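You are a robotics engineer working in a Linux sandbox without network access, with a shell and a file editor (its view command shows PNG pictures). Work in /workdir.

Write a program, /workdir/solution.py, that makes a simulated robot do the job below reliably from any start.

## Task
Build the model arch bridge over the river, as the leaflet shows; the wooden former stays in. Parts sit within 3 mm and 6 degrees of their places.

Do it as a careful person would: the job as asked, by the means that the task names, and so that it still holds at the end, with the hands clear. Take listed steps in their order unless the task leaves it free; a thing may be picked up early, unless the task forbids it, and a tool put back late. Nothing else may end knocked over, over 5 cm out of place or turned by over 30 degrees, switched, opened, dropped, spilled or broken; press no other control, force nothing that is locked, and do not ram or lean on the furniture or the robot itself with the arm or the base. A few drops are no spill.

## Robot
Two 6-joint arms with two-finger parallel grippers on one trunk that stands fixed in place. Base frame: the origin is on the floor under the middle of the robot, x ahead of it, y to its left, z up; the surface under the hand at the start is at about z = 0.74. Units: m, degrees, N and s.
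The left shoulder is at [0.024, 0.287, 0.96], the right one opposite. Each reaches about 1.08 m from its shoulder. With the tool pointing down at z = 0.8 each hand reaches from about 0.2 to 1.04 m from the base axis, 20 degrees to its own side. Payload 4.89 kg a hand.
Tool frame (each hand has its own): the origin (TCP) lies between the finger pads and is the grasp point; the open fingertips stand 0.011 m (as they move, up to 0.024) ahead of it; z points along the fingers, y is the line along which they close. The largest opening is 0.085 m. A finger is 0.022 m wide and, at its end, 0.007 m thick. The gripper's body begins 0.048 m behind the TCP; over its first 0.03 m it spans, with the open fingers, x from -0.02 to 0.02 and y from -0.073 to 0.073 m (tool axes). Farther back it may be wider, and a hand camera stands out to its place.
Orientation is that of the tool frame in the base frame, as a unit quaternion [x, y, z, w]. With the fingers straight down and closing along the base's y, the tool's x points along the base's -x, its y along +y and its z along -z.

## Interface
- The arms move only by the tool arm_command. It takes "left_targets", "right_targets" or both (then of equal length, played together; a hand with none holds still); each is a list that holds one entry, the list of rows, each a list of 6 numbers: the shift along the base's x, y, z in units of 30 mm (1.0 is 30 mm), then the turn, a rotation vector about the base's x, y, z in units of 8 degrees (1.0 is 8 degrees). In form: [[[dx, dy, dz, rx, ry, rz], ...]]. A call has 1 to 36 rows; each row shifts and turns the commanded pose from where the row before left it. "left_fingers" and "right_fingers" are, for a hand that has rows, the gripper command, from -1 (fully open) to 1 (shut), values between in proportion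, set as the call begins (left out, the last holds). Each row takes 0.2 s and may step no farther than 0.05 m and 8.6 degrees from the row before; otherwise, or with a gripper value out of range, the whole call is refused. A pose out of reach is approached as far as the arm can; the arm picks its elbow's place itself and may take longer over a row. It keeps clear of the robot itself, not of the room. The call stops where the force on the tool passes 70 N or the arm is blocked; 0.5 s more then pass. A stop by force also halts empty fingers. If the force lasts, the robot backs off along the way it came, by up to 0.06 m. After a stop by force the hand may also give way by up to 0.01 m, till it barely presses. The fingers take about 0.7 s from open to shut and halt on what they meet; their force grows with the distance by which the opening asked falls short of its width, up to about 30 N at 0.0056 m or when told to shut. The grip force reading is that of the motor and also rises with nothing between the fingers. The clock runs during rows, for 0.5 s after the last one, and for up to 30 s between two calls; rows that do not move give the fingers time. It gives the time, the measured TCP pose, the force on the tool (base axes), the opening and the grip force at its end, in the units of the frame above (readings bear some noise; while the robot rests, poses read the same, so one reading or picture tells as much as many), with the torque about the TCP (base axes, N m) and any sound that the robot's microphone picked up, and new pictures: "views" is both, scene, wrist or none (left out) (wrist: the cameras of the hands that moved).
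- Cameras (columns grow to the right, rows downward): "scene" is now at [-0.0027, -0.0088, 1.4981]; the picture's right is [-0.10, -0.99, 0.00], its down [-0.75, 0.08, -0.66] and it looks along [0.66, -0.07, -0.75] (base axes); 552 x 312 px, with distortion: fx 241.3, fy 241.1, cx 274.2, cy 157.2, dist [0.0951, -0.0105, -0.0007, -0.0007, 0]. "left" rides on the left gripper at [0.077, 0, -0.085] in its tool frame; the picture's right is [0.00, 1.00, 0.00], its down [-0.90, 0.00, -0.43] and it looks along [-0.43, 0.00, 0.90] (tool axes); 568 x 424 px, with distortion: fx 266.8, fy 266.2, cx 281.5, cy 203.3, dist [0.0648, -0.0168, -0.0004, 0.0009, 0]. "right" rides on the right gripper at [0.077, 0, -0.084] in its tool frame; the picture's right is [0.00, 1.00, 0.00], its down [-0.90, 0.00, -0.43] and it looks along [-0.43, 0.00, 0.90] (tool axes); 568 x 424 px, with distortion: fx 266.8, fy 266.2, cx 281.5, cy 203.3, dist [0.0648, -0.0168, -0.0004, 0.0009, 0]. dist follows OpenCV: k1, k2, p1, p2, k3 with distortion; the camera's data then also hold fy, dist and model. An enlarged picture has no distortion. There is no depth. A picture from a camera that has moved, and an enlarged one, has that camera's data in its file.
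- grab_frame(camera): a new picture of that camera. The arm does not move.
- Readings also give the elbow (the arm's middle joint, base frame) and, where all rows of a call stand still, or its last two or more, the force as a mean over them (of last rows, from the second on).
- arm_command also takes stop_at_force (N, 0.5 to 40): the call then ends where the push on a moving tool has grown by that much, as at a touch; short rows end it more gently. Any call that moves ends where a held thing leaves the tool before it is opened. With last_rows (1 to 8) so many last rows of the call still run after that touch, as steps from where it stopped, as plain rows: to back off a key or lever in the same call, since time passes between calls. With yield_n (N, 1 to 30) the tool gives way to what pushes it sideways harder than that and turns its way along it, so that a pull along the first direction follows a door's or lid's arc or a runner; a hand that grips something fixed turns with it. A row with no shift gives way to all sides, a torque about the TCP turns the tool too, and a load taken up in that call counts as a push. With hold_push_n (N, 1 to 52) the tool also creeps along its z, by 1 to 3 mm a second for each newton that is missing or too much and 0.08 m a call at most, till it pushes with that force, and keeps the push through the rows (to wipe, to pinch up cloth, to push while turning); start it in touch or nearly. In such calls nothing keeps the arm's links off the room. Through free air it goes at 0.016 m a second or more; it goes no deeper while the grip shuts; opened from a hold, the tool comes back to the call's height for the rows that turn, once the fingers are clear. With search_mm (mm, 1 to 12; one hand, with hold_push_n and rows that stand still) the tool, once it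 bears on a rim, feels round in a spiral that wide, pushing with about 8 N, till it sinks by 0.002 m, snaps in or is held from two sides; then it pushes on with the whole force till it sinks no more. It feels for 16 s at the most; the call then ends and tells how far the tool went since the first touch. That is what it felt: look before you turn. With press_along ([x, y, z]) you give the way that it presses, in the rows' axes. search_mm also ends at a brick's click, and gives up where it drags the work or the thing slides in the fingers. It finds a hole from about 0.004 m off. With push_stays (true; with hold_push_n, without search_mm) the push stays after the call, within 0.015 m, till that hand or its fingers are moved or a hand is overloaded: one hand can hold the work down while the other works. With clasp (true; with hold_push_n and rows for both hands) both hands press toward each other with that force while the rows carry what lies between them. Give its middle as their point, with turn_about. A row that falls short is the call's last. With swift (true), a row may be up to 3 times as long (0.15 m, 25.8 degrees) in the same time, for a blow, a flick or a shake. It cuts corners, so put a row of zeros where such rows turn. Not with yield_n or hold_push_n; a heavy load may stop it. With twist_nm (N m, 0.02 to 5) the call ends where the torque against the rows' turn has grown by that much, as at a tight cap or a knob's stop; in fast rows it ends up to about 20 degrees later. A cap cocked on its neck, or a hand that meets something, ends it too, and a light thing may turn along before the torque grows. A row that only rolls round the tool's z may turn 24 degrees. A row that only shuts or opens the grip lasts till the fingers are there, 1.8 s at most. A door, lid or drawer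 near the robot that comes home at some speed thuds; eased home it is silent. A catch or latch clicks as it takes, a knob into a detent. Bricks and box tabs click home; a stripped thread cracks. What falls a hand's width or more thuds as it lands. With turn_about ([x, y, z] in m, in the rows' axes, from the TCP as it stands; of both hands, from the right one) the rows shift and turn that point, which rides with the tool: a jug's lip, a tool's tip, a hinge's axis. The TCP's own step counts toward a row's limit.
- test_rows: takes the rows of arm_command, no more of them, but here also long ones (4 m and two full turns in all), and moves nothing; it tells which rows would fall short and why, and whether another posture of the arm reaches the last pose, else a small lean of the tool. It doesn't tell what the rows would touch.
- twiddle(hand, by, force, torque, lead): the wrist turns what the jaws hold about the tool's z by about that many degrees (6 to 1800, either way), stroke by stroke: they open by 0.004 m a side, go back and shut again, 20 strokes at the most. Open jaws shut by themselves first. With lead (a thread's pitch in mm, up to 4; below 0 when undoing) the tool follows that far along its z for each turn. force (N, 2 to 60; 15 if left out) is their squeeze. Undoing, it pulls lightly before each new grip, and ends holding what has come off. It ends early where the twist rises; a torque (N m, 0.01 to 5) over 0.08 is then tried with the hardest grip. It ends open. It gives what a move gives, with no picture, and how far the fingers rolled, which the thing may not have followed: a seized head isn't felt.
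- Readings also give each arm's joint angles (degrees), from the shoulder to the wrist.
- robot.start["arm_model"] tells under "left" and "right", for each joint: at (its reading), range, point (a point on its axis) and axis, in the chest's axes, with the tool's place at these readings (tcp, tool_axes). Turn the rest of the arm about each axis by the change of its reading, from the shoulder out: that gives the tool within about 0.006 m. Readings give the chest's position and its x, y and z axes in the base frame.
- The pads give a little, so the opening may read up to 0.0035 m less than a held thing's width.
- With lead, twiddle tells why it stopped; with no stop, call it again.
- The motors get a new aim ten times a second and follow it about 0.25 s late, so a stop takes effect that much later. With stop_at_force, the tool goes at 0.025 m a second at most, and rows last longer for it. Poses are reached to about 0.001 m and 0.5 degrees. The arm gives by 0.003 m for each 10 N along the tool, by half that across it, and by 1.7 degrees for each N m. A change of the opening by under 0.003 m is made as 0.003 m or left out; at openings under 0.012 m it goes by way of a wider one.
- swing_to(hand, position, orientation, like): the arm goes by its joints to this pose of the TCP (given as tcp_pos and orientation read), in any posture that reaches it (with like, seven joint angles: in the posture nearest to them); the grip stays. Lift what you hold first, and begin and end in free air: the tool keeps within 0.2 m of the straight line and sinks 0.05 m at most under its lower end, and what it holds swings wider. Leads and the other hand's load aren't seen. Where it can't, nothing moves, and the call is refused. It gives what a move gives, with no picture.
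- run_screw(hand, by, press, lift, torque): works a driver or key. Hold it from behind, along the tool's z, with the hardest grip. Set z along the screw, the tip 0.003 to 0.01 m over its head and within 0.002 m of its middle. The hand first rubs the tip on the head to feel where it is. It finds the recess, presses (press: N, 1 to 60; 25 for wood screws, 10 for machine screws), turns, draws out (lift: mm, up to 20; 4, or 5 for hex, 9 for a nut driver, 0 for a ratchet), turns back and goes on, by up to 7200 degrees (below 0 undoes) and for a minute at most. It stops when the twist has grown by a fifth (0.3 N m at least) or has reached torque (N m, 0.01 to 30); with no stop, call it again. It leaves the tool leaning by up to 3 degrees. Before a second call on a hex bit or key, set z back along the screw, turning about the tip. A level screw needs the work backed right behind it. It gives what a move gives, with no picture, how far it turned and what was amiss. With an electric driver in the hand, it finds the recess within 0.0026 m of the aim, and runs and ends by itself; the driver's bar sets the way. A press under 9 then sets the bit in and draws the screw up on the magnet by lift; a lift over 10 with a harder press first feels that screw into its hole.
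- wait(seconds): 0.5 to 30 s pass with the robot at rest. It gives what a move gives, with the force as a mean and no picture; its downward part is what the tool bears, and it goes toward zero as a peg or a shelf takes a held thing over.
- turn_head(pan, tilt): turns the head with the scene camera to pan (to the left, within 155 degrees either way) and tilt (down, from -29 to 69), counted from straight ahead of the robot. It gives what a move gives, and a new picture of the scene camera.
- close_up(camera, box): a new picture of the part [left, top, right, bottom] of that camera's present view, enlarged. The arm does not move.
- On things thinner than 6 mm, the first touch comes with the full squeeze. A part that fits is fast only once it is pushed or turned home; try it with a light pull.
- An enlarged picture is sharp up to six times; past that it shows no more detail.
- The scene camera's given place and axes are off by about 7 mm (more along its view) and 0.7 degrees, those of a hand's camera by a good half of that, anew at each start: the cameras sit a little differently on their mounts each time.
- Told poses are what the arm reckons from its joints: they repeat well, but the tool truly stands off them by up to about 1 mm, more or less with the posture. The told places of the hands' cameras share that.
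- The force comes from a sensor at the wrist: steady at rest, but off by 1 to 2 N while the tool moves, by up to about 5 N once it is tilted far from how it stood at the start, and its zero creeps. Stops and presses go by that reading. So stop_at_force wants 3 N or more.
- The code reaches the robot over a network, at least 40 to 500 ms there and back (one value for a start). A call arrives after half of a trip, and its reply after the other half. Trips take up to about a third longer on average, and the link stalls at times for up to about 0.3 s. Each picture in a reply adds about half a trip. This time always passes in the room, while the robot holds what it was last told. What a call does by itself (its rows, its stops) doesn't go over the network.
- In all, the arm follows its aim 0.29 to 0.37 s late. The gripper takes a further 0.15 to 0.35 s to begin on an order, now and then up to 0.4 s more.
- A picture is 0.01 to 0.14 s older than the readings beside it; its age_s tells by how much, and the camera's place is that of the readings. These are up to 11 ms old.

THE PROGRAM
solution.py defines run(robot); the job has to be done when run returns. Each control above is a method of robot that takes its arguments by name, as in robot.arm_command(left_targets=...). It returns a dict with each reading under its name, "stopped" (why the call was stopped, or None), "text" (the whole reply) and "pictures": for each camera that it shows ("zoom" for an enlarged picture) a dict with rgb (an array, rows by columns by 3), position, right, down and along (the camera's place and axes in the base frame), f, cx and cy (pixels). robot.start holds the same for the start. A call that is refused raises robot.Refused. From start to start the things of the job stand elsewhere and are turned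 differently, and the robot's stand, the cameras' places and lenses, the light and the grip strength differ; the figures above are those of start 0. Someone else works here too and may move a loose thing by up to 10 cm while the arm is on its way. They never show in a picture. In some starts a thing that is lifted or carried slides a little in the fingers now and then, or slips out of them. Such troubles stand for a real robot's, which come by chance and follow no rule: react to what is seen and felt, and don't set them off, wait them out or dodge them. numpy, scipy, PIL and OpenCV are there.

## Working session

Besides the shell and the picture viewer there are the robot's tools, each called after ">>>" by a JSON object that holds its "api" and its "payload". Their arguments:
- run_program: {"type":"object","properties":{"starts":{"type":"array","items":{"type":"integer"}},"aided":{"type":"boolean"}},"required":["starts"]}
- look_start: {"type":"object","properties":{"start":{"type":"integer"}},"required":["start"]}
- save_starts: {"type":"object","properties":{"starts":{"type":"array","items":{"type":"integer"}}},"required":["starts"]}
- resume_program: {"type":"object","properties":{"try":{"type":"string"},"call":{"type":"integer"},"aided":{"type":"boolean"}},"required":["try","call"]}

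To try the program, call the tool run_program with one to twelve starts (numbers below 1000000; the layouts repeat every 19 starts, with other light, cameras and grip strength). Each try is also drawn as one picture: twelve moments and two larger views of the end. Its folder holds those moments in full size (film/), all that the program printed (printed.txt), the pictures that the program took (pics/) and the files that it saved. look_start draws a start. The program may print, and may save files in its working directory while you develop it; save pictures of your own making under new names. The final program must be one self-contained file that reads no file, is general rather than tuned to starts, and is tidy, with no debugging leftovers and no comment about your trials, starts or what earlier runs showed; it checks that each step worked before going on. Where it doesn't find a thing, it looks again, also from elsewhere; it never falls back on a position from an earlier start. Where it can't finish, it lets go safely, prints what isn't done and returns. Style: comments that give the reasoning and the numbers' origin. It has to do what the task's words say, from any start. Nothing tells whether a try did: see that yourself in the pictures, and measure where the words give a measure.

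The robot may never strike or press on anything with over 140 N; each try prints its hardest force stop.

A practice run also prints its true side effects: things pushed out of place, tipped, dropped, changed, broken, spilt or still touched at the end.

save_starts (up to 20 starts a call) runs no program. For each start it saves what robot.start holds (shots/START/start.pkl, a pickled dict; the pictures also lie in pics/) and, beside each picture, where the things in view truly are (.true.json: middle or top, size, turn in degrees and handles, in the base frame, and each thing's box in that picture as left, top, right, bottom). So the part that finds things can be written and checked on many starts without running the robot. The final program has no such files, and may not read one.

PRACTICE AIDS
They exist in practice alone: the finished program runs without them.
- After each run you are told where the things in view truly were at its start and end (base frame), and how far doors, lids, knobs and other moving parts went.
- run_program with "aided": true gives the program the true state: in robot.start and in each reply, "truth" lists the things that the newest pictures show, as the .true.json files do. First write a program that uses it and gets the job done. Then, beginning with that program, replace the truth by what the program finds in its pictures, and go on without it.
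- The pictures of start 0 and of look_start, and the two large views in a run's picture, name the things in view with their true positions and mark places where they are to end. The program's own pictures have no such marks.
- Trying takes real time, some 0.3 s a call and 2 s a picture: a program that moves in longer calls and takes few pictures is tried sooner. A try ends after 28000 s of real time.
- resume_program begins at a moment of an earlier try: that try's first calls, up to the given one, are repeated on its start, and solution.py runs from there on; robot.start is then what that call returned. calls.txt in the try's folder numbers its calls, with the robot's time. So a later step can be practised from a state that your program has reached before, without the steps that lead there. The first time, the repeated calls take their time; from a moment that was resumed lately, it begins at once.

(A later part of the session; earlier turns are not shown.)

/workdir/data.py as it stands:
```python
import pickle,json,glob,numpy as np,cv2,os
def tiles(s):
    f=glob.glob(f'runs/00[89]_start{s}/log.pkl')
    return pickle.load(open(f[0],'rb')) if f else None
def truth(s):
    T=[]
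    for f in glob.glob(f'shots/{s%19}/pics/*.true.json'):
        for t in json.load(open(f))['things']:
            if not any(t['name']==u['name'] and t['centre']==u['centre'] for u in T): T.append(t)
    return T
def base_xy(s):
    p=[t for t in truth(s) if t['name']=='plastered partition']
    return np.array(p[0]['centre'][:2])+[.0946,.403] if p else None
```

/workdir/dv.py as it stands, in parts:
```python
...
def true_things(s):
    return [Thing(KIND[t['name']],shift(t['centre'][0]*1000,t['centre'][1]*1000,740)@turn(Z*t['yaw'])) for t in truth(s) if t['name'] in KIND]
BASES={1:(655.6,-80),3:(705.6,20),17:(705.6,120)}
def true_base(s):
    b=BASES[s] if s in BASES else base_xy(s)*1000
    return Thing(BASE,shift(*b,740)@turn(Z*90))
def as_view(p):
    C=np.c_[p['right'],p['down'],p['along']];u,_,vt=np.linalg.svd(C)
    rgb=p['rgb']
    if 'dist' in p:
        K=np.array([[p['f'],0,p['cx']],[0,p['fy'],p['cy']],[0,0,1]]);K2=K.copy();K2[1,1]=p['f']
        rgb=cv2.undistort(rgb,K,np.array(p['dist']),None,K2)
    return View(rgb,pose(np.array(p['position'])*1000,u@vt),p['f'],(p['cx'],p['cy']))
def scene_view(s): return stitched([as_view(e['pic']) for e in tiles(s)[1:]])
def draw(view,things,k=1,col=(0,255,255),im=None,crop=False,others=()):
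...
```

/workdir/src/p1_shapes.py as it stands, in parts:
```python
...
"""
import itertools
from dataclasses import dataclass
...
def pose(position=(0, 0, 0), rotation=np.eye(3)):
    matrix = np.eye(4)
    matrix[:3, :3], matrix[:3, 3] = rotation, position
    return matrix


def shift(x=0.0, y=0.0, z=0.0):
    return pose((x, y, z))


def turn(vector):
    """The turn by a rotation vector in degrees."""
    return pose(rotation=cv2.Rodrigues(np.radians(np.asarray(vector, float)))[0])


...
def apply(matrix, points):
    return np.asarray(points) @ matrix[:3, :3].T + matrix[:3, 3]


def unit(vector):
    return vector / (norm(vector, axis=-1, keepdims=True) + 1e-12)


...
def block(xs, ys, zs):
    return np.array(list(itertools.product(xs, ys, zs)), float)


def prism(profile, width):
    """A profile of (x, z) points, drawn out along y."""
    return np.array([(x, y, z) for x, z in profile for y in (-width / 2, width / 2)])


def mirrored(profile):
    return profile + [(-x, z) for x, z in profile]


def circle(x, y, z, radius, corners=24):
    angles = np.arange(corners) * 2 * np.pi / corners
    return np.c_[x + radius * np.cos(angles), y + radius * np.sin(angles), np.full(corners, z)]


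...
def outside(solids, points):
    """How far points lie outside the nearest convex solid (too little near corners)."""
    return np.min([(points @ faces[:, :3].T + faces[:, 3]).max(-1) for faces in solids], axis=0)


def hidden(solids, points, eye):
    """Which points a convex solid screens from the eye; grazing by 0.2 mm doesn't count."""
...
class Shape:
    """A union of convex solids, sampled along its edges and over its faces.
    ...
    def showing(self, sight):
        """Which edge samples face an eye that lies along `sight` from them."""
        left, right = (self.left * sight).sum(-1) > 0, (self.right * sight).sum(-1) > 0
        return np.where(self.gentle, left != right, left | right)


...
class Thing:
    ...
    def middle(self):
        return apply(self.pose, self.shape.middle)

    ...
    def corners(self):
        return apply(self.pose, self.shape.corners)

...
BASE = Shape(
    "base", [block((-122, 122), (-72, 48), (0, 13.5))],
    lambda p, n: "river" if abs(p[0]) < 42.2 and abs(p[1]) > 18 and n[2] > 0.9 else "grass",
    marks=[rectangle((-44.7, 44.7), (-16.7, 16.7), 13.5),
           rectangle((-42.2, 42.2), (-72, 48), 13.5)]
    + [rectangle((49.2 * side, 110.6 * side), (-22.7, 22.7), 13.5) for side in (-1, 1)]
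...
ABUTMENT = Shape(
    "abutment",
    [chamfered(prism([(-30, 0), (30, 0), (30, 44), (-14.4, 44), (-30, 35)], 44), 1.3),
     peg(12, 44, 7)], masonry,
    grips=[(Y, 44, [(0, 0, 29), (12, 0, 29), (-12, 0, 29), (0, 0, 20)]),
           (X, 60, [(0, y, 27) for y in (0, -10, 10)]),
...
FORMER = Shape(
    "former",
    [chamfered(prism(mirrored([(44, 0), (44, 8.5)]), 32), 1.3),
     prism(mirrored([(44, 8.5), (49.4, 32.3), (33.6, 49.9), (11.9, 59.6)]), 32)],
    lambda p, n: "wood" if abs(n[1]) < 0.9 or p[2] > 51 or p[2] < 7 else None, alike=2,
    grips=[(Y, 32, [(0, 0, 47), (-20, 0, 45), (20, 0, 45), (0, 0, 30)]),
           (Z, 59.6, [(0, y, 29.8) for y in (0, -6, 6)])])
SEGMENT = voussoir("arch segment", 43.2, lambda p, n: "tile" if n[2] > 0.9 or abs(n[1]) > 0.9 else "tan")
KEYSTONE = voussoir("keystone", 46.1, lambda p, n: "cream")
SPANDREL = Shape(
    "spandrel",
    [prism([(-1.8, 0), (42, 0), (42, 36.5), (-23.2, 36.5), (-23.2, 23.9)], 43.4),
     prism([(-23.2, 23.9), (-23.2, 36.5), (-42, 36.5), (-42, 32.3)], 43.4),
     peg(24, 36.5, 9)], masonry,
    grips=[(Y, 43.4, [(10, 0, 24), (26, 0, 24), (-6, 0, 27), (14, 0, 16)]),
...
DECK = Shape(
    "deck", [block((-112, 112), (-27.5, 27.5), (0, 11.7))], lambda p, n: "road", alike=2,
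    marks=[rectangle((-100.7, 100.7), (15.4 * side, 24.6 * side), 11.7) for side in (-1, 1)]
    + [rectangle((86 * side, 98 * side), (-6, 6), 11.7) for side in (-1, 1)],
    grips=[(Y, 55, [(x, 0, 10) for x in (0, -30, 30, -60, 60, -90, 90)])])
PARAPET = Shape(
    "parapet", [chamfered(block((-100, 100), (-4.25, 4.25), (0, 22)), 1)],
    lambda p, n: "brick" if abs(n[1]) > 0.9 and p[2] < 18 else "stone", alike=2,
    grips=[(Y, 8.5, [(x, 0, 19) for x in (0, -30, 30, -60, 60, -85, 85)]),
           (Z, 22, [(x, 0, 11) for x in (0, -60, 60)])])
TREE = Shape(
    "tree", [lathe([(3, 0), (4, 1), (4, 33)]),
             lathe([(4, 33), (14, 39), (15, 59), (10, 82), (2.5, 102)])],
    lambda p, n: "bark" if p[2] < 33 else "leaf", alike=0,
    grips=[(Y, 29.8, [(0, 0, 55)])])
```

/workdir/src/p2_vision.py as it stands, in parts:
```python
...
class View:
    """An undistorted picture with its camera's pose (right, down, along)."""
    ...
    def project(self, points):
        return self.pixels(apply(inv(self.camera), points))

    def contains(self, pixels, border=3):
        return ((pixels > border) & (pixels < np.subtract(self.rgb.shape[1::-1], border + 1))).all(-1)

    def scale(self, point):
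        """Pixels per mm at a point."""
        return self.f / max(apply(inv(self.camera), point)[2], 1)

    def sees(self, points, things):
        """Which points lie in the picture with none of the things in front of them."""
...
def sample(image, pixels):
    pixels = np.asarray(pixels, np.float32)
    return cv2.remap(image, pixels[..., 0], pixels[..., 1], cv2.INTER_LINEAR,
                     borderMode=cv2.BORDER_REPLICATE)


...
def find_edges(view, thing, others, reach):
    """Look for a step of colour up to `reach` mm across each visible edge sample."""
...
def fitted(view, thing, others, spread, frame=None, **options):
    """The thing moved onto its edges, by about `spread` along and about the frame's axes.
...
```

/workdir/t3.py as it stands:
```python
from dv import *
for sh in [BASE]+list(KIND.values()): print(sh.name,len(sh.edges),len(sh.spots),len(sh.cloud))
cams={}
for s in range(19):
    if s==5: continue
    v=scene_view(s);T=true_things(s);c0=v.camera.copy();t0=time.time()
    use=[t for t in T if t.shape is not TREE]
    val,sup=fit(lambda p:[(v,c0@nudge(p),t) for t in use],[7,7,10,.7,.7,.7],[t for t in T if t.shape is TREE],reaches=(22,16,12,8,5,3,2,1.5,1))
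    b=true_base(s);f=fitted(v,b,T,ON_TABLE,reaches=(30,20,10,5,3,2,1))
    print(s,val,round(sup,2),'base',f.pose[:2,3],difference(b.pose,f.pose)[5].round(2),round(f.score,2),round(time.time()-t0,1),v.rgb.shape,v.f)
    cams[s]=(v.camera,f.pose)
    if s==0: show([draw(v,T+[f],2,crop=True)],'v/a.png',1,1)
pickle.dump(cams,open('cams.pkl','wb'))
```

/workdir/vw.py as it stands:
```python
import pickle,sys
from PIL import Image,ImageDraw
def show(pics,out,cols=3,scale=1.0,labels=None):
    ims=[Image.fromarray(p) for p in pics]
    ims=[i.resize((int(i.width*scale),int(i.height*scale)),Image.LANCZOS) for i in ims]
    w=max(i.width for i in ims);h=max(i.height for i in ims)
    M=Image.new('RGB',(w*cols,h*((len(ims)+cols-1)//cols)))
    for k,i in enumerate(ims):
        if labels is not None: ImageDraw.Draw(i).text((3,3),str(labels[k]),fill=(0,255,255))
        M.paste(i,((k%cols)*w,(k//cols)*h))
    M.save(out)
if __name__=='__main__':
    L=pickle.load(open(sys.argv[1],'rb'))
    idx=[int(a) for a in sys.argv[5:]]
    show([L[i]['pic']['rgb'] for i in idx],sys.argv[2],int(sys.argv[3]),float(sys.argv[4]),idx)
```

```bash
cd /workdir && sed -i 's/1:(655.6,-80)/1:(655.6,-30)/' dv.py && sed -i 's/reaches=(22,16,12,8,5,3,2,1.5,1))/reaches=(22,16,12,8,5,3,2,1.5,1) if s!=7 else (14,12,10,8,8,5,3,2,1.5,1))/' t3.py && python3 t3.py | egrep '^(1|7) ' && cat > t4.py <<'E'
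from dv import *
cams=pickle.load(open('cams.pkl','rb'));ims=[]
for s in (2,8,11):
    v=scene_view(s);v.camera=cams[s][0];B=true_base(s).pose
    # rectify at tray height and at wall plane
    for z in (12,):
        Xs=np.arange(-140,-600,-.85);Ys=np.arange(-330,150,.85)
        P=np.stack([*np.meshgrid(Xs,Ys),np.full((len(Ys),len(Xs)),z)],-1)
        im=sample(v.rgb,v.project(apply(B,P))).astype(np.uint8).copy()
        for x in range(-150,-600,-50):
            for y in range(-300,150,50): cv2.circle(im,(round((-140-x)/.85),round((y+330)/.85)),2 if x%100==0 and y%100==0 else 1,(0,255,255),-1)
        ims.append(im)
show(ims,'v/a.png',3,1)
print([t for t in truth(1) if 'gable' in t['name']],[t for t in truth(0) if 'partition' in t['name']])
E
python3 t4.py
```

```text
1 [-0.02 -3.44  4.03  0.61  0.15  0.63] 0.83 base [655.99 -30.12] -0.01 0.99 0.5 (612, 1308, 3) 829.3
7 [-10.48 -71.29   7.04  -3.43   0.42  -0.22] 0.53 base [798.94 -28.83] 1.07 0.61 0.5 (608, 1452, 3) 989.7
[{'name': 'brick gable', 'centre': [0.63, -0.433, 0.79], 'size': [0.071, 0.006, 0.092], 'yaw': -90.0, 'tilt': 0, 'foot_top_z': [0.744, 0.836], 'box': [330, 141, 348, 155]}] [{'name': 'plastered partition', 'centre': [0.611, -0.433, 0.79], 'size': [0.071, 0.006, 0.092], 'yaw': -90.0, 'tilt': 0, 'foot_top_z': [0.744, 0.836], 'box': [353, 141, 376, 158]}]
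```

View /workdir/v/a.png

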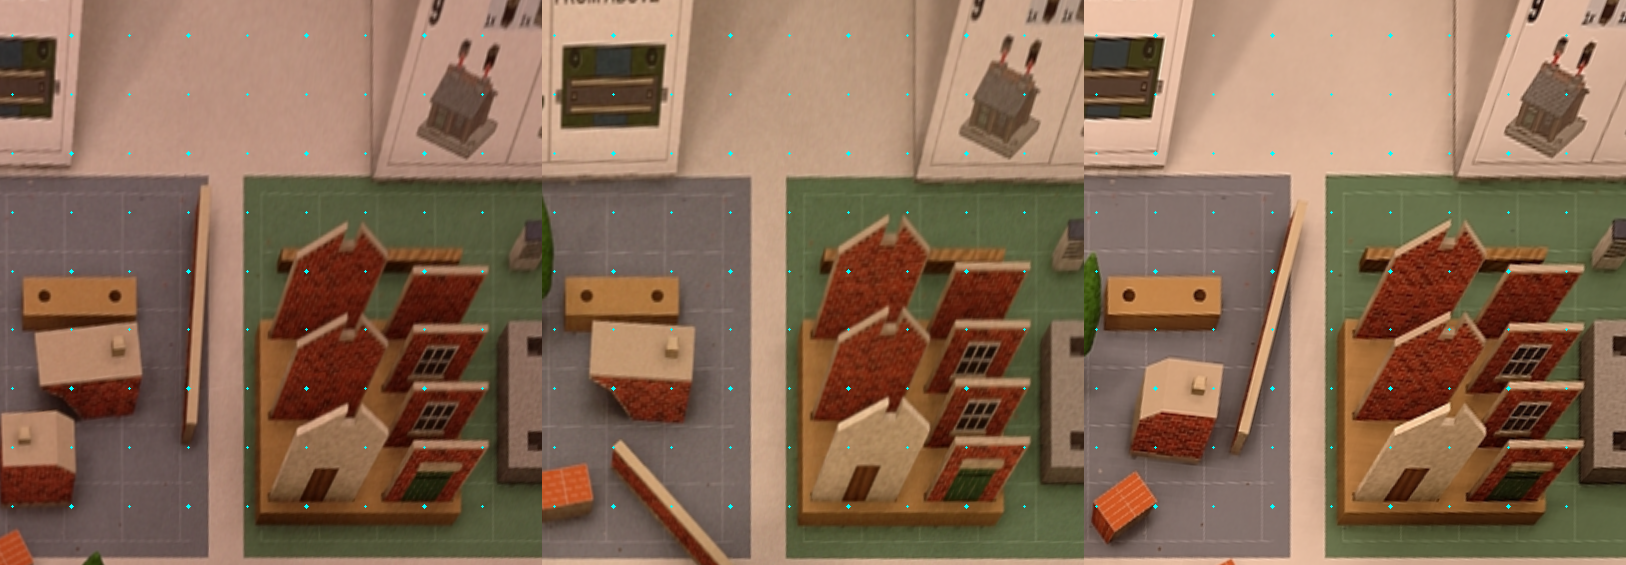

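```bash
cd /workdir && cat > t5.py <<'E'
from dv import *
cams=pickle.load(open('cams.pkl','rb'));ims=[]
ST=Shape('stand',[block((-48,48),(-17,17),(0,12))],lambda p,n:'pine',marks=[circle(x,0,12,4.75,12) for x in(-30,30)],alike=2)
LF=Shape('l',[block((-220,220),(-3,0),(0,280))],lambda p,n:'paper')
for s in (0,3,9,10,11,13,18):
    v=scene_view(s);c0=v.camera.copy();v.camera=cams[s][0];B=true_base(s).pose
    T=true_things(s)
    val,sup=fit(lambda p:[(v,v.camera,Thing(ST,B@shift(-208+p[0],-77+p[1])@turn(Z*p[2])@np.diag([1+p[3]/96,1+p[4]/34,1+p[5]/12,1])))],[5,5,2,5,5,5],T,reaches=(6,4,3,2,1))
    print(s,'stand',val,sup)
for s,y in ((0,102),(3,0),(9,30),(10,-25),(11,0),(13,0),(18,20),(2,10),(6,-20)):
    v=scene_view(s);v.camera=cams[s][0];B=true_base(s).pose;r=as_view(tiles(s)[0]['pic']);r.camera=v.camera
    T=true_things(s)
    mk=lambda p:Thing(LF,B@shift(y+p[0],-188+p[1])@turn(Z*p[2])@turn(X*(18+p[3]))@np.diag([1+p[4]/440,1,1+p[5]/280,1]))
    val,sup=fit(lambda p:[(w,w.camera,mk(p)) for w in (v,r)],[30,10,4,5,15,30],T,reaches=(40,30,20,12,8,6,4,3,2))
    print(s,'leaf',val,sup,mk(val).middle)
    ims.append(draw(r,[mk(val)],2,crop=True))
show(ims,'v/a.png',5,1)
E
python3 t5.py
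```

```text
0 stand [ 0.79 -0.16 -0.03 -0.2  -1.91  1.5 ] 0.978978978978979
3 stand [ 0.88 -0.18 -0.09 -0.32 -1.79  1.29] 0.954954954954955
9 stand [ 0.48 -0.47 -0.08 -0.27 -1.75  1.36] 0.9819819819819819
10 stand [ 0.7   0.31 -0.04 -0.17 -1.98  1.59] 0.984984984984985
11 stand [ 0.59 -0.53 -0.02 -0.18 -1.84  1.52] 0.9819819819819819
13 stand [ 0.78 -0.59  0.04 -0.08 -1.95  1.51] 0.9777777777777777
18 stand [ 0.92 -0.52 -0.1  -0.39 -1.74  1.31] 0.987987987987988
0 leaf [  2.57  -2.83  -1.61  11.71 -17.13 -62.35] 0.911042944785276 [951.64  73.02 833.78]
3 leaf [  0.2  -15.88  -0.04  11.5  -17.11 -41.16] 0.906832298136646 [969.58  20.16 843.2 ]
9 leaf [ 12.51  -7.97  -0.98   0.67 -11.62   0.12] 0.6332378223495702 [997.82  61.72 872.21]
10 leaf [  8.41 -19.03  -0.28  11.15 -17.44  -1.81] 0.8927335640138409 [981.69   3.07 860.75]
11 leaf [ -0.48 -16.54   0.06  11.29 -17.06  -1.68] 0.9545454545454546 [979.53 -30.4  860.64]
13 leaf [ -0.57 -16.64   0.2   10.97 -17.2   -1.29] 0.9285714285714286 [1079.04  -80.34  861.2 ]
18 leaf [-19.31 -17.09   0.04   9.75 -17.83 -60.  ] 0.8949044585987261 [1063.24  120.73  836.65]
2 leaf [  0.44 -18.79  -0.51  11.15 -17.22  -1.62] 0.9523809523809523 [981.49 129.83 860.84]
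6 leaf [-10.17  -8.46  10.28  -2.21 -30.42 -35.61] 0.5243243243243243 [986.19  46.02 857.18]
```

View /workdir/v/a.png

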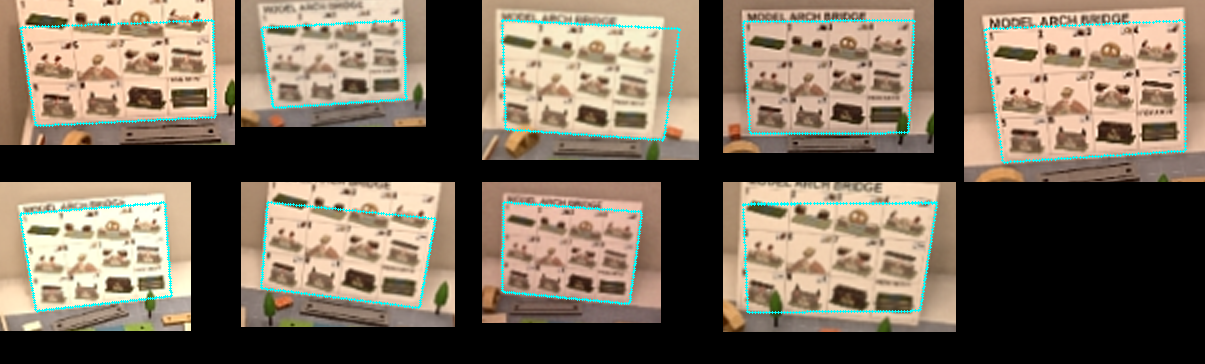

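```bash
cd /workdir && cat > t6.py <<'E'
from dv import *
cams=pickle.load(open('cams.pkl','rb'));ims=[]
for s,y in ((11,0),(2,10),(6,-20)):
    v=scene_view(s);v.camera=cams[s][0];B=true_base(s).pose;r=as_view(tiles(s)[0]['pic']);r.camera=v.camera
    F=B@shift(y,-202)@turn(X*30)
    Xs=np.arange(250,-250,-.9);Zs=np.arange(340,-30,-.9)
    a,b=np.meshgrid(Xs,Zs);P=apply(F,np.stack([a,0*a,b],-1))
    im=sample(r.rgb,r.project(P));ok=v.contains(v.project(P));im[ok]=sample(v.rgb,v.project(P))[ok];im=im.astype(np.uint8).copy()
    for x in range(-250,251,50):
        for z in range(0,340,50): cv2.circle(im,(round((250-x)/.9),round((340-z)/.9)),2 if x%100==0 and z%100==0 else 1,(255,0,0),-1)
    ims.append(im)
show(ims,'v/a.png',3,1)
E
python3 t6.py
```

```text
(no output)
```

View /workdir/v/a.png

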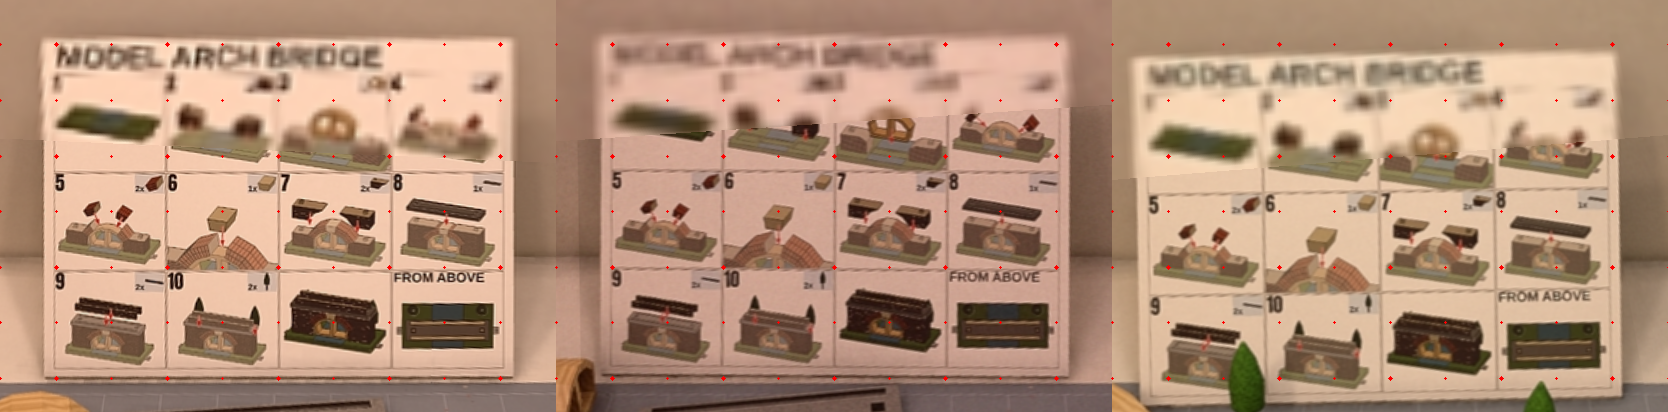

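```bash
cd /workdir && cat >> src/p1_shapes.py <<'E'

# Things that have to stay untouched, measured with the head camera to about 2 mm:
# the trees' stand, the next kit's rack of walls, and the leaflet, which leans back.
STAND = Shape("tree stand", [block((-48, 48), (-16, 16), (0, 13.5))], lambda p, n: "pine",
              marks=[circle(x, 0, 13.5, 4.75, 12) for x in (-30, 30)], alike=2)
RACK = Shape(
    "rack", [block((-86.5, 86.5), (-82, 82), (0, 12))]
    + [prism(mirrored([(35.5, 12), (35.5, 66), (8, 96)]), 6) + (42.5, y, 0) for y in (-70, 0, 70)]
    + [block((-77, -17), (y - 3, y + 3), (12, 64)) for y in (-70, -23, 23, 70)],
    lambda p, n: "pine" if p[2] <= 12 else "brick" if abs(p[1]) < 10 and p[0] > 0 else None)
LEAN = turn(X * 30)
LEAFLET = Shape(
    "leaflet", [apply(LEAN, block((-211.5, 211.5), (-3, 0), (0, 305)))],
    lambda p, n: None if n[1] < 0.5 or p[2] > 235 else "paper" if min(p[0] % 101, -p[0] % 101) < 5
    else "print" if abs(abs(p[0]) % 101 - 50) < 25 and abs(p[2] % 76.5 - 38) < 9 else None)
E
cat > t7.py <<'E'
from dv import *
import collections
cams=pickle.load(open('cams.pkl','rb'));D=collections.defaultdict(list);ims=[]
LY={0:(104,-191),3:(0,-202),10:(-17,-205),11:(0,-202),13:(0,-202),18:(0,-203),2:(10,-204)}
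for s in range(19):
    if s in(5,7): continue
    v=scene_view(s);v.camera=cams[s][0];B=true_base(s).pose
    T=true_things(s)+[true_base(s),Thing(STAND,B@shift(-207.3,-77.3)),Thing(RACK,B@shift(-445.5,24.3))]
    if s in LY: T.append(Thing(LEAFLET,B@shift(*LY[s])))
    if s in (11,):ims.append(draw(v,T,1,crop=True))
    im=cv2.GaussianBlur(v.rgb,(0,0),1.2)
    ring=apply(B,block(np.arange(-290,291,10),np.arange(-160,131,10),[0]))
    ref=np.median(sample(im,v.project(ring)[None])[0],0)
    def add(name,P,up=None):
        if not len(P):return
        ok=v.sees(P,T);L=np.log((sample(im,v.project(P)[None])[0]+10)/(ref+10));F=np.c_[L[:,0]-L[:,1],L[:,2]-L[:,1],L[:,1]][ok]
        if len(F)>3:D[name].append(F[np.random.randint(len(F),size=200)])
    for t in T:
        sh=t.shape;P=apply(t.pose,sh.spots);N=sh.normals@t.pose[:3,:3].T;M=np.array([str(m) for m in sh.materials])
        face=(unit(v.eye-P)*N).sum(1)>.25
        from scipy.spatial import cKDTree
        far=cKDTree(sh.edges[~sh.gentle]).query(sh.spots)[0]>1.9
        for m in set(M)-{'None'}:
            add(m+' top',P[face&far&(M==m)&(N[:,2]>.6)]);add(m+' side',P[face&far&(M==m)&(N[:,2]<=.6)])
    add('mat',ring);add('table',apply(B,block(np.arange(-500,291,10),np.arange(150,250,10),[0])));add('green',apply(B,block(np.arange(-560,-350,10),np.arange(122,138,3),[0])))
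    print(s,ref,end='; ')
print()
for k in sorted(D):
    A=np.vstack(D[k]);m=np.median(A,0);q=np.percentile(A,[5,95],axis=0)
    print(k.ljust(12),m,'sd',(q[1]-q[0])/3.29,'between',np.std([np.median(d,0) for d in D[k]],0),len(D[k]))
show(ims,'v/a.png',1,1.3)
E
python3 t7.py
```

```text
0 [140.   121.59 102.67]; 1 [135.35 123.45 113.9 ]; 2 [101.21  84.41  76.25]; 3 [123.02 116.57 107.71]; 4 [149.64 135.91 119.11]; 6 [116.3  107.97  91.36]; 8 [106.53  92.58  77.05]; 9 [136.41 128.39 112.28]; 10 [118.75 108.35  98.91]; 11 [119.31 104.65  89.08]; 12 [142.43 130.57 112.98]; 13 [163.77 155.59 139.73]; 14 [137.92 127.73 113.67]; 15 [117.19 106.08  90.49]; 16 [146.99 134.93 118.67]; 17 [99.51 91.44 75.92]; 18 [137.65 126.98 111.11]; 
bark side    [ 0.37 -0.19 -1.22] sd [0.19 0.2  0.35] between [0.08 0.09 0.2 ] 34
brick side   [ 0.73 -0.36 -0.86] sd [0.19 0.1  0.25] between [0.11 0.06 0.14] 96
brick top    [ 0.2  -0.16  0.05] sd [0.12 0.06 0.19] between [0.05 0.02 0.09] 17
cream side   [ 0.17 -0.26 -0.19] sd [0.03 0.05 0.19] between [0.02 0.04 0.17] 17
cream top    [ 0.04 -0.12  0.54] sd [0.05 0.02 0.05] between [0.06 0.02 0.04] 17
grass side   [-0.09 -0.69 -0.72] sd [0.05 0.2  0.18] between [0.04 0.07 0.14] 17
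grass top    [-0.17 -0.75  0.12] sd [0.02 0.1  0.16] between [0.01 0.04 0.02] 17
green        [-0.16 -0.18  0.09] sd [0.07 0.07 0.17] between [0.01 0.03 0.05] 17
leaf side    [-0.35 -1.07 -0.28] sd [0.08 0.23 0.13] between [0.02 0.04 0.06] 34
mat          [0.02 0.07 0.  ] sd [0.03 0.04 0.13] between [0.01 0.01 0.01] 17
paper side   [ 0.06 -0.02  0.46] sd [0.03 0.02 0.08] between [0.03 0.02 0.05] 7
pine side    [ 0.31 -0.53 -0.58] sd [0.11 0.1  0.18] between [0.05 0.05 0.11] 34
pine top     [ 0.24 -0.37  0.13] sd [0.03 0.05 0.16] between [0.02 0.03 0.12] 34
print side   [ 0.14 -0.11 -0.05] sd [0.1  0.08 0.4 ] between [0.01 0.01 0.07] 7
river top    [-0.31  0.17 -0.08] sd [0.02 0.04 0.02] between [0.01 0.01 0.01] 17
road side    [ 0.18 -0.08 -0.79] sd [0.04 0.05 0.16] between [0.02 0.02 0.06] 17
road top     [ 0.08 -0.02 -0.01] sd [0.04 0.03 0.24] between [0.01 0.01 0.03] 17
stone side   [ 0.2  -0.22 -0.22] sd [0.07 0.06 0.16] between [0.07 0.05 0.14] 54
stone top    [ 0.12 -0.13  0.37] sd [0.03 0.02 0.06] between [0.03 0.02 0.05] 102
table        [ 0.06 -0.03  0.48] sd [0.04 0.02 0.09] between [0.04 0.01 0.03] 17
tan side     [ 0.25 -0.3  -0.49] sd [0.05 0.05 0.18] between [0.04 0.03 0.16] 38
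tile side    [ 0.7  -0.48 -0.79] sd [0.09 0.09 0.19] between [0.07 0.05 0.15] 48
tile top     [ 0.6  -0.46 -0.1 ] sd [0.05 0.06 0.05] between [0.04 0.05 0.05] 68
wood side    [ 0.28 -0.45 -0.4 ] sd [0.06 0.09 0.25] between [0.04 0.03 0.18] 17
wood top     [ 0.22 -0.34  0.26] sd [0.02 0.04 0.07] between [0.02 0.02 0.03] 17
```

View /workdir/v/a.png

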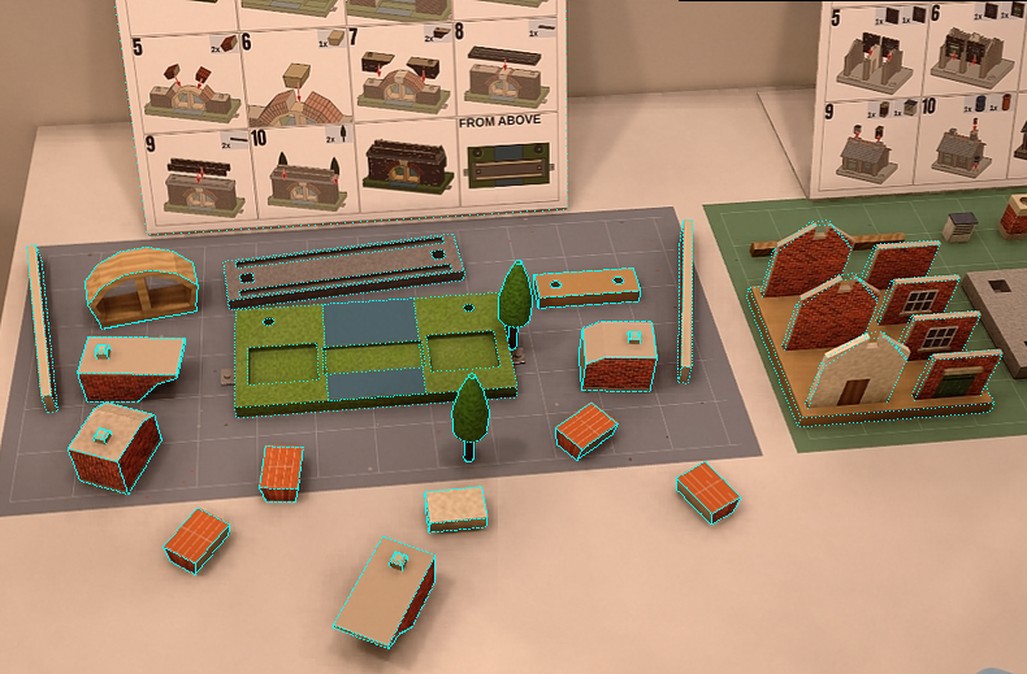

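```bash
cd /workdir && python3 - <<'E'
import re
s=open('src/p1_shapes.py').read()
s=s.replace('"pine"','"wood"').replace('else "tan")','else "stone")').replace('"paper"','"white"').replace('import itertools','import functools\nimport itertools')
s=s.replace('''    lambda p, n: "brick" if abs(n[1]) > 0.9 and p[2] < 18 else "stone", alike=2,''','''    lambda p, n: "brick" if abs(n[1]) > 0.9 and p[2] < 18 else "stone", alike=2,''')
s=s.replace('''lambda p, n: "wood" if p[2] <= 12 else "brick" if abs(p[1]) < 10 and p[0] > 0 else None)''','''lambda p, n: "wood" if p[2] <= 12 else "brick" if p[1] < 10 and p[0] > 0 and n[1] > 0.9 else None)''')
open('src/p1_shapes.py','w').write(s)
E
cat > src/p3_search.py <<'E'


# ---------------------------------------------------------- finding things

# A tone is (redness, blueness, brightness) in log units against the mat's grey,
# which takes out each camera's cast. These are the tones of upward faces,
# followed by the scatter of the first two; both were read off pictures of the kit.
TONES = {
    "bark": (0.25, -0.05, -0.55, 0.20, 0.20), "brick": (0.65, -0.28, -0.20, 0.18, 0.12),
    "cream": (0.13, -0.24, 0.50, 0.05, 0.05), "grass": (-0.14, -0.75, 0.10, 0.07, 0.17),
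    "leaf": (-0.37, -1.00, 0.10, 0.11, 0.28), "print": (0.14, -0.15, 0.30, 0.10, 0.10),
    "river": (-0.30, 0.13, -0.10, 0.07, 0.08), "road": (0.10, -0.05, -0.05, 0.05, 0.05),
    "stone": (0.19, -0.23, 0.37, 0.06, 0.06), "tile": (0.60, -0.46, -0.10, 0.10, 0.11),
    "wood": (0.27, -0.44, 0.20, 0.07, 0.10), "white": (0.13, -0.14, 0.48, 0.05, 0.04),
    "mat": (0.00, 0.00, 0.00, 0.04, 0.04), "green mat": (-0.13, -0.24, 0.09, 0.06, 0.06)}
MATERIALS = list(TONES)
GROUND = ("white", "mat", "green mat")


def tones_of(rgb, grey):
    red, green, blue = np.moveaxis(np.log((rgb + 10) / (grey + 10)), -1, 0)
    # Shade is warmer than light; the terms in green cancel that.
    return np.stack([red - 0.87 * green, blue - 1.14 * green, green], -1).astype(np.float32)


def grey_in(view, points):
    """The mat's colour: the bluest of what shows at points that lie mostly on it."""
    pixels = view.project(points[view.sees(points, [])])
    colours = sample(cv2.blur(view.rgb, (3, 3)), pixels[None])[0]
    blueness = (colours[:, 2] + 10) / (colours[:, 0] + 10)
    return np.median(colours[blueness >= np.median(blueness)], axis=0)


def likelihood(tones, material, shaded):
    """How dense a material's tones are here. Upright faces are darker and vary more."""
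    red, blue, bright, *scatter = TONES[material]
    scatter = np.float32(scatter + [0.3 if shaded else 0.2])
    miss = ((tones - np.float32([red, blue, bright - 0.6 * shaded])) / scatter) ** 2
    return (1 + miss.sum(-1) / 7) ** -5 / scatter.prod()


@functools.lru_cache(None)
def outline(shape, sight):
    """The edge samples and coloured spots that show from a direction, well shuffled."""
    sight, shuffle = unit(np.array(sight, float)), np.random.default_rng(0).permutation
    edges = np.flatnonzero(shape.showing(sight))
    spots = np.flatnonzero((shape.normals @ sight > 0.25) & np.array(shape.materials, bool))
    edges = shuffle(edges[~hidden(shape.solids, shape.edges[edges], sight * 1e4)])
    spots = shuffle(spots[~hidden(shape.solids, shape.spots[spots], sight * 1e4)])
    return edges, spots, np.array([MATERIALS.index(shape.materials[spot]) for spot in spots], int)


class Finder:
    """Searches one picture for things, round about a point."""

    PIXELS_PER_MM = 0.8  # enough for the smallest part; smooths the bricks' pattern away

    def __init__(self, view, grey, about):
        self.view = view
        factor = min(1.0, self.PIXELS_PER_MM / view.scale(about))
        rgb = cv2.resize(view.rgb, None, fx=factor, fy=factor, interpolation=cv2.INTER_AREA)
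        self.small = View(rgb, view.camera, view.f * factor, (view.centre + 0.5) * factor - 0.5)
        smooth = cv2.GaussianBlur(rgb, (0, 0), 1.0)
        tones = tones_of(smooth, grey)
        ground = 60 + sum(likelihood(tones, name, False) for name in GROUND) / 3
        self.shares = np.stack([
            1 - (ground if name != "white" else 60) / ((ground if name != "white" else 60) + likelihood(tones, name, shaded))
            for name in MATERIALS for shaded in (False, True)], -1)
        # Steps of colour, sorted into 8 directions and widened for each grid of the search.
        dx, dy = (cv2.Sobel(np.log(smooth + 25), cv2.CV_32F, *order) / 8 for order in ((1, 0), (0, 1)))
        twice = np.arctan2(2 * (dx * dy).sum(-1), (dx * dx - dy * dy).sum(-1))
        strength = np.sqrt((dx * dx + dy * dy).sum(-1))
        ridge = strength > 0.75 * cv2.dilate(strength, np.ones((3, 3)))
        strength = ridge * ((strength - 0.01) / 0.03).clip(0, 1)
        steps = np.stack([strength * (-np.cos(twice - k * np.pi / 4)).clip(0) ** 3 for k in range(8)], -1)
        self.steps = {grid: cv2.dilate(steps, np.ones((size, size)))
                      for grid, size in ((8, 7), (4, 5), (2, 3), (1, 1))}
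        for maps in (self.shares, *self.steps.values()):
            maps[[0, -1]] = maps[:, [0, -1]] = 0.2  # what lies outside the picture

    def _look_up(self, maps, pixels, layers):
        column, row = (np.rint(pixels[..., k]).clip(0, maps.shape[1 - k] - 1).astype(np.int32) for k in (0, 1))
        return maps[row, column, layers]

    def rate(self, shape, poses, grid, count):
        """For each pose, how well edges and colours match, both from 0 to 1."""
        local = (inv(self.view.camera) @ poses).astype(np.float32)
        sights = -np.einsum("nij,ni->nj", local[:, :3, :3], local[:, :3, 3]) - shape.middle
        sights = np.rint(4 * unit(sights)).astype(int)
        keys = sights @ (100, 10, 1)
        ratings = np.zeros((len(poses), 2))
        for key in np.unique(keys):
            group = np.flatnonzero(keys == key)
            edges, spots, materials = (part[:count] for part in outline(shape, tuple(sights[group[0]])))
            if not len(spots):
                continue
            points = np.vstack([shape.edges[edges], shape.edges[edges] + shape.ways[edges], shape.spots[spots]])
            placed = points.astype(np.float32) @ local[group, :3, :3].transpose(0, 2, 1) + local[group, None, :3, 3]
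            here, ahead, flat = np.split(self.small.pixels(placed), [len(edges), 2 * len(edges)], axis=1)
            way = np.rint(np.arctan2(*np.moveaxis(ahead - here, -1, 0)[::-1]) * 8 / np.pi).astype(np.int32) % 8
            shaded = poses[group, 2, :3] @ shape.normals[spots].T < 0.6
            ratings[group, 0] = self._look_up(self.steps[grid], here, way).mean(1)
            ratings[group, 1] = self._look_up(self.shares, flat, 2 * materials + shaded).mean(1)
        return ratings

    def candidates(self, shape, rest, places, count):
        """The best distinct poses of a thing that lies as `rest` over places on an 8 mm grid."""
        arm = norm(apply(rest, shape.corners)[:, :2], axis=1).max()
        upright = rest[2, 2] > 0.99
        span = (2 * np.pi / shape.alike if shape.alike else 0) if upright else 2 * np.pi
        yaws = np.arange(0, span, 8 / arm) if span else np.zeros(1)
        tries = np.c_[np.repeat(places, len(yaws), axis=0), np.tile(yaws, len(places))]
        around = block((-1, 1), (-1, 1), [0], )
        around = np.array([(x, y, 0, yaw / arm) for x in (-1, 1) for y in (-1, 1)
                           for yaw in ((-1, 1) if span else (0,))])
        for grid, samples, keep in ((8, 20, 1200), (4, 50, 300), (2, 100, 2400)):
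            poses = np.tile(np.eye(4, dtype=np.float32), (len(tries), 1, 1))
            poses[:, 0, 0] = poses[:, 1, 1] = np.cos(tries[:, 3])
            poses[:, 1, 0], poses[:, 0, 1] = np.sin(tries[:, 3]), -np.sin(tries[:, 3])
            poses[:, :3, 3] = tries[:, :3]
            poses = poses @ rest.astype(np.float32)
            scores = self.rate(shape, poses, grid, samples).prod(1)
            order = np.argsort(-scores)
            # Only a few tries go on from each 24 mm cell, so that one clear thing can't crowd out the rest.
            cells = (tries[order, :2] // 24) @ (1000, 1)
            by_cell = np.argsort(cells, kind="stable")
            rank = np.empty(len(order), int)
            rank[by_cell] = np.arange(len(order)) - np.searchsorted(cells[by_cell], cells[by_cell])
            order = order[rank < keep // 20][:keep]
            best = [Thing(shape, poses[k].astype(float), scores[k]) for k in order]
            tries = (tries[order, None] + around * grid / 4).reshape(-1, 4)
        chosen = []
        for thing in best:
            if len(chosen) < count and all(apart(thing, other) > 10 for other in chosen):
                chosen.append(thing)
        return chosen

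    def judged(self, thing, others):
        """How well the picture bears a thing out, from 0 to 1; hidden parts count little."""
        shape, view = thing.shape, self.view
        edges, spots, materials = outline(
            shape, tuple(np.rint(12 * unit(apply(inv(thing.pose), view.eye) - shape.middle))))
        points = apply(thing.pose, shape.spots[spots[:300]])
        found = find_edges(view, thing, others, 2)
        if not found or not len(points):
            return 0.0
        miss = ((view.project(apply(thing.pose, found.points)) - found.pixels) * found.across).sum(1)
        agree = found.found & (np.abs(miss) < max(0.8 * found.scale, 1))
        shaded = shape.normals[spots[:300]] @ thing.pose[2, :3] < 0.6
        shares = self._look_up(self.shares, self.small.project(points), 2 * materials[:300] + shaded)
        seen = view.sees(points, others)
        self.last = agree.mean(), shares[seen].mean() if seen.any() else 0, seen.mean()
        return agree.mean() * np.sqrt(shares[seen].sum() / len(seen))

    def find(self, wanted, places, known, rests=None):
        """Find up to wanted[shape] things of each shape, clear of the known things."""
        offers = []
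        for shape, number in wanted.items():
            for rest in rests(shape) if rests else [np.eye(4)]:
                for thing in self.candidates(shape, rest, places, 2 * number + 3):
                    if not any(overlap(thing, other) for other in known):
                        offers.append(fitted(self.view, thing, known, ON_TABLE, reaches=(3, 2, 1)))
        found = []
        while offers:
            for thing in offers:
                thing.score = self.judged(thing, known + found)
            best = max(offers, key=lambda thing: thing.score)
            if best.score < 0.3:
                break
            found.append(best)
            self.log.append((best, self.last if self.judged(best, known + found[:-1]) else None))
            enough = sum(thing.shape is best.shape for thing in found) >= wanted[best.shape] + self.extra
            offers = [thing for thing in offers if thing.score > 0.2 and not overlap(thing, best)
                      and not (enough and thing.shape is best.shape)]
        return found
    log = []
    extra = 0


def apart(one, other):
    """How far the worst corner of a thing lies from any corner of another of its shape."""
    if one.shape.alike == 0:
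        ends = one.shape.middle * [[0], [2]]
        return norm(apply(one.pose, ends) - apply(other.pose, ends), axis=1).max()
    return norm(one.corners[:, None] - other.corners, axis=2).min(1).max()


def overlap(one, other):
    """Whether two things would share more room than the errors of seeing explain."""
    if norm(one.middle - other.middle) > one.shape.radius + other.shape.radius:
        return False
    return norm(one.middle - other.middle) < 6 or any(
        outside(a.shape.solids, apply(inv(a.pose), b.cloud)).min() < -2.5 for a, b in ((one, other), (other, one)))


def grid(frame, xs, ys, step=8):
    """Points on a frame's floor."""
    return apply(frame, block(np.arange(xs[0], xs[1] + 1, step), np.arange(ys[0], ys[1] + 1, step), [0]))


MAT = (-290, 290), (-160, 130)  # the part of the mat that surely lies round the base
KIT = {ABUTMENT: 2, FORMER: 1, SEGMENT: 4, KEYSTONE: 1, SPANDREL: 2, DECK: 1, PARAPET: 2, TREE: 2}
E
cat > t8.py <<'E'
from dv import *
import sys
cams=pickle.load(open('cams.pkl','rb'))
for s in map(int,sys.argv[1:]):
    v=scene_view(s);t0=time.time()
    if s!=7: v.camera=cams[s][0]
    B=true_base(s);T=true_things(s)
    F=Finder(v,grey_in(v,grid(B.pose,*MAT)),B.middle);F.log=[];F.extra=1;t1=time.time()
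    known=F.find({BASE:1},grid(B.pose,(-40,40),(-40,40)),[])
    known+=F.find({LEAFLET:1},grid(B.pose,(-160,160),(-260,-130)),known)
    known+=F.find({RACK:1,STAND:1},grid(B.pose,(-520,-150),(-150,100)),known);t2=time.time()
    found=F.find(KIT,grid(B.pose,(-420,360),(-240,330)),known)
    o=[];good=[]
    for t,l in F.log:
        m=[u for u in T if u.shape is t.shape and apart(t,u)<(3 if s!=7 else 25)]
        if t.shape in KIT and not m: o.append(f'FALSE {t.shape.name} {t.score:.2f} {np.array(l)} {t.middle[:2].round()}')
        elif t.shape in KIT: T.remove(m[0]);good.append((t.score,t.shape.name,l))
        else: o.append(f'{t.shape.name[:5]} {t.score:.2f}')
    good.sort()
    print(s,f'{t1-t0:.1f} {t2-t1:.1f} {time.time()-t2:.1f}s','; '.join(o),'| worst',[f'{n} {a:.2f} {np.array(l)}' for a,n,l in good[:2]],'MISSED',[t.shape.name for t in T])
E
python3 t8.py 0 1 2 3 4 6 7 8 9 > o1.txt & python3 t8.py 10 11 12 13 14 15 16 17 18 > o2.txt; wait; cat o1.txt o2.txt
```

```text
0 1.0 1.8 7.0s base 0.84; leafl 0.62; leafl 0.32; tree  0.85; rack 0.52; FALSE parapet 0.43 [0.6 0.5 1. ] [731. 271.] | worst ['parapet 0.51 [0.7  0.53 1.  ]', 'deck 0.54 [0.65 0.69 1.  ]'] MISSED []
1 0.9 1.6 6.7s base 0.85; leafl 0.68; leafl 0.50; tree  0.66; tree  0.50; FALSE parapet 0.63 [0.72 0.77 1.  ] [673. 266.] | worst ['tree 0.55 [0.9  0.37 1.  ]', 'deck 0.56 [0.66 0.71 1.  ]'] MISSED []
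2 0.9 1.4 6.4s base 0.80; leafl 0.65; tree  0.72; rack 0.49; FALSE parapet 0.84 [0.93 0.82 1.  ] [ 761. -185.]; FALSE parapet 0.84 [0.95 0.86 0.91] [ 774. -186.] | worst ['deck 0.55 [0.65 0.73 1.  ]', 'tree 0.57 [0.93 0.37 0.99]'] MISSED ['parapet']
3 0.7 1.4 6.7s base 0.84; leafl 0.66; leafl 0.48; tree  0.85; rack 0.50; FALSE parapet 0.50 [0.57 0.76 1.  ] [603. 316.]; FALSE parapet 0.47 [0.57 0.75 0.91] [615. 318.] | worst ['tree 0.50 [0.92 0.3  1.  ]', 'tree 0.51 [0.92 0.31 1.  ]'] MISSED ['parapet']
4 0.9 1.6 6.8s base 0.86; tree  0.73; rack 0.49; FALSE parapet 0.61 [0.68 0.81 0.98] [857. 264.]; FALSE parapet 0.58 [0.7  0.76 0.91] [841. 261.] | worst ['tree 0.55 [0.95 0.34 1.  ]', 'deck 0.59 [0.69 0.74 1.  ]'] MISSED ['parapet']
6 1.0 1.7 7.4s base 0.82; leafl 0.64; leafl 0.51; tree  0.80; rack 0.46; FALSE keystone 0.74 [0.81 0.83 1.  ] [701. 266.]; FALSE parapet 0.66 [0.74 0.87 0.91] [ 780. -245.]; FALSE parapet 0.60 [0.69 0.84 0.91] [ 793. -247.]; FALSE abutment 0.51 [0.68 0.55 1.  ] [658. 260.] | worst ['tree 0.55 [0.94 0.34 1.  ]', 'tree 0.56 [0.95 0.35 1.  ]'] MISSED ['abutment', 'arch segment', 'parapet']
7 0.8 1.7 7.6s base 0.68; leafl 0.31; tree  0.84; rack 0.42; FALSE parapet 0.55 [0.63 0.82 0.91] [831. 268.]; FALSE parapet 0.54 [0.63 0.75 1.  ] [807. 265.] | worst ['tree 0.52 [0.92 0.33 1.  ]', 'tree 0.56 [0.87 0.41 1.  ]'] MISSED ['arch segment', 'parapet']
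8 0.9 1.9 7.2s base 0.80; leafl 0.56; tree  0.70; tree  0.50; FALSE parapet 0.55 [0.63 0.77 1.  ] [743. 412.] | worst ['deck 0.52 [0.64 0.77 0.87]', 'tree 0.53 [0.92 0.33 1.  ]'] MISSED []
9 0.9 1.6 7.1s base 0.85; leafl 0.38; tree  0.84; rack 0.47; FALSE parapet 0.45 [0.62 0.54 0.97] [810. 300.] | worst ['tree 0.51 [0.89 0.33 1.  ]', 'parapet 0.52 [0.7  0.57 1.  ]'] MISSED []
10 0.8 1.7 7.3s base 0.83; leafl 0.61; leafl 0.44; tree  0.86; rack 0.48; FALSE parapet 0.59 [0.68 0.81 0.91] [ 607. -267.] | worst ['parapet 0.51 [0.7  0.53 1.  ]', 'tree 0.55 [0.95 0.34 1.  ]'] MISSED []
11 0.8 1.5 6.6s base 0.79; leafl 0.62; leafl 0.52; tree  0.86; rack 0.53; FALSE parapet 0.83 [0.93 0.79 1.  ] [ 745. -323.] | worst ['tree 0.49 [0.87 0.32 0.99]', 'deck 0.56 [0.65 0.74 1.  ]'] MISSED []
12 0.9 1.5 6.5s base 0.84; leafl 0.36; leafl 0.34; tree  0.68; rack 0.47; FALSE parapet 0.52 [0.73 0.5  1.  ] [720. 114.]; FALSE parapet 0.51 [0.72 0.5  1.  ] [719.  93.] | worst ['deck 0.46 [0.57 0.64 1.  ]', 'tree 0.55 [0.94 0.34 1.  ]'] MISSED ['parapet']
13 0.8 1.5 6.7s base 0.86; leafl 0.45; leafl 0.41; tree  0.77; tree  0.52; FALSE parapet 0.73 [0.94 0.61 1.  ] [883. 203.]; FALSE parapet 0.72 [0.94 0.65 0.91] [901. 207.] | worst ['deck 0.56 [0.67 0.71 0.99]', 'abutment 0.57 [0.81 0.5  1.  ]'] MISSED ['parapet']
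14 0.9 1.5 6.8s base 0.82; leafl 0.41; rack 0.53; tree  0.52; FALSE keystone 0.72 [0.76 0.9  1.  ] [858. 137.]; FALSE parapet 0.42 [0.6  0.51 1.  ] [848. 221.] | worst ['parapet 0.51 [0.7  0.54 1.  ]', 'tree 0.54 [0.91 0.4  0.89]'] MISSED ['abutment']
15 0.7 1.6 7.5s base 0.84; leafl 0.55; leafl 0.47; tree  0.61; tree  0.50; FALSE parapet 0.60 [0.84 0.5  1.  ] [ 552. -148.]; FALSE parapet 0.59 [0.85 0.49 1.  ] [ 557. -113.] | worst ['tree 0.56 [0.93 0.37 1.  ]', 'tree 0.57 [0.94 0.36 1.  ]'] MISSED ['parapet']
16 0.7 1.6 7.2s base 0.84; leafl 0.59; leafl 0.46; tree  0.69; tree  0.44; FALSE parapet 0.43 [0.61 0.5  1.  ] [692. 267.] | worst ['parapet 0.51 [0.7  0.53 1.  ]', 'parapet 0.52 [0.71 0.53 1.  ]'] MISSED []
17 0.8 1.8 7.1s base 0.80; leafl 0.61; leafl 0.45; tree  0.87; rack 0.48; FALSE parapet 0.62 [0.88 0.5  1.  ] [ 752. -214.] | worst ['parapet 0.50 [0.7  0.51 1.  ]', 'tree 0.55 [0.94 0.34 1.  ]'] MISSED []
18 0.9 1.6 7.2s base 0.83; leafl 0.54; leafl 0.44; tree  0.84; rack 0.46; FALSE parapet 0.68 [0.78 0.83 0.91] [ 887. -186.]; FALSE parapet 0.58 [0.69 0.71 1.  ] [ 863. -187.] | worst ['tree 0.52 [0.92 0.32 1.  ]', 'tree 0.55 [0.95 0.34 1.  ]'] MISSED ['parapet']
```

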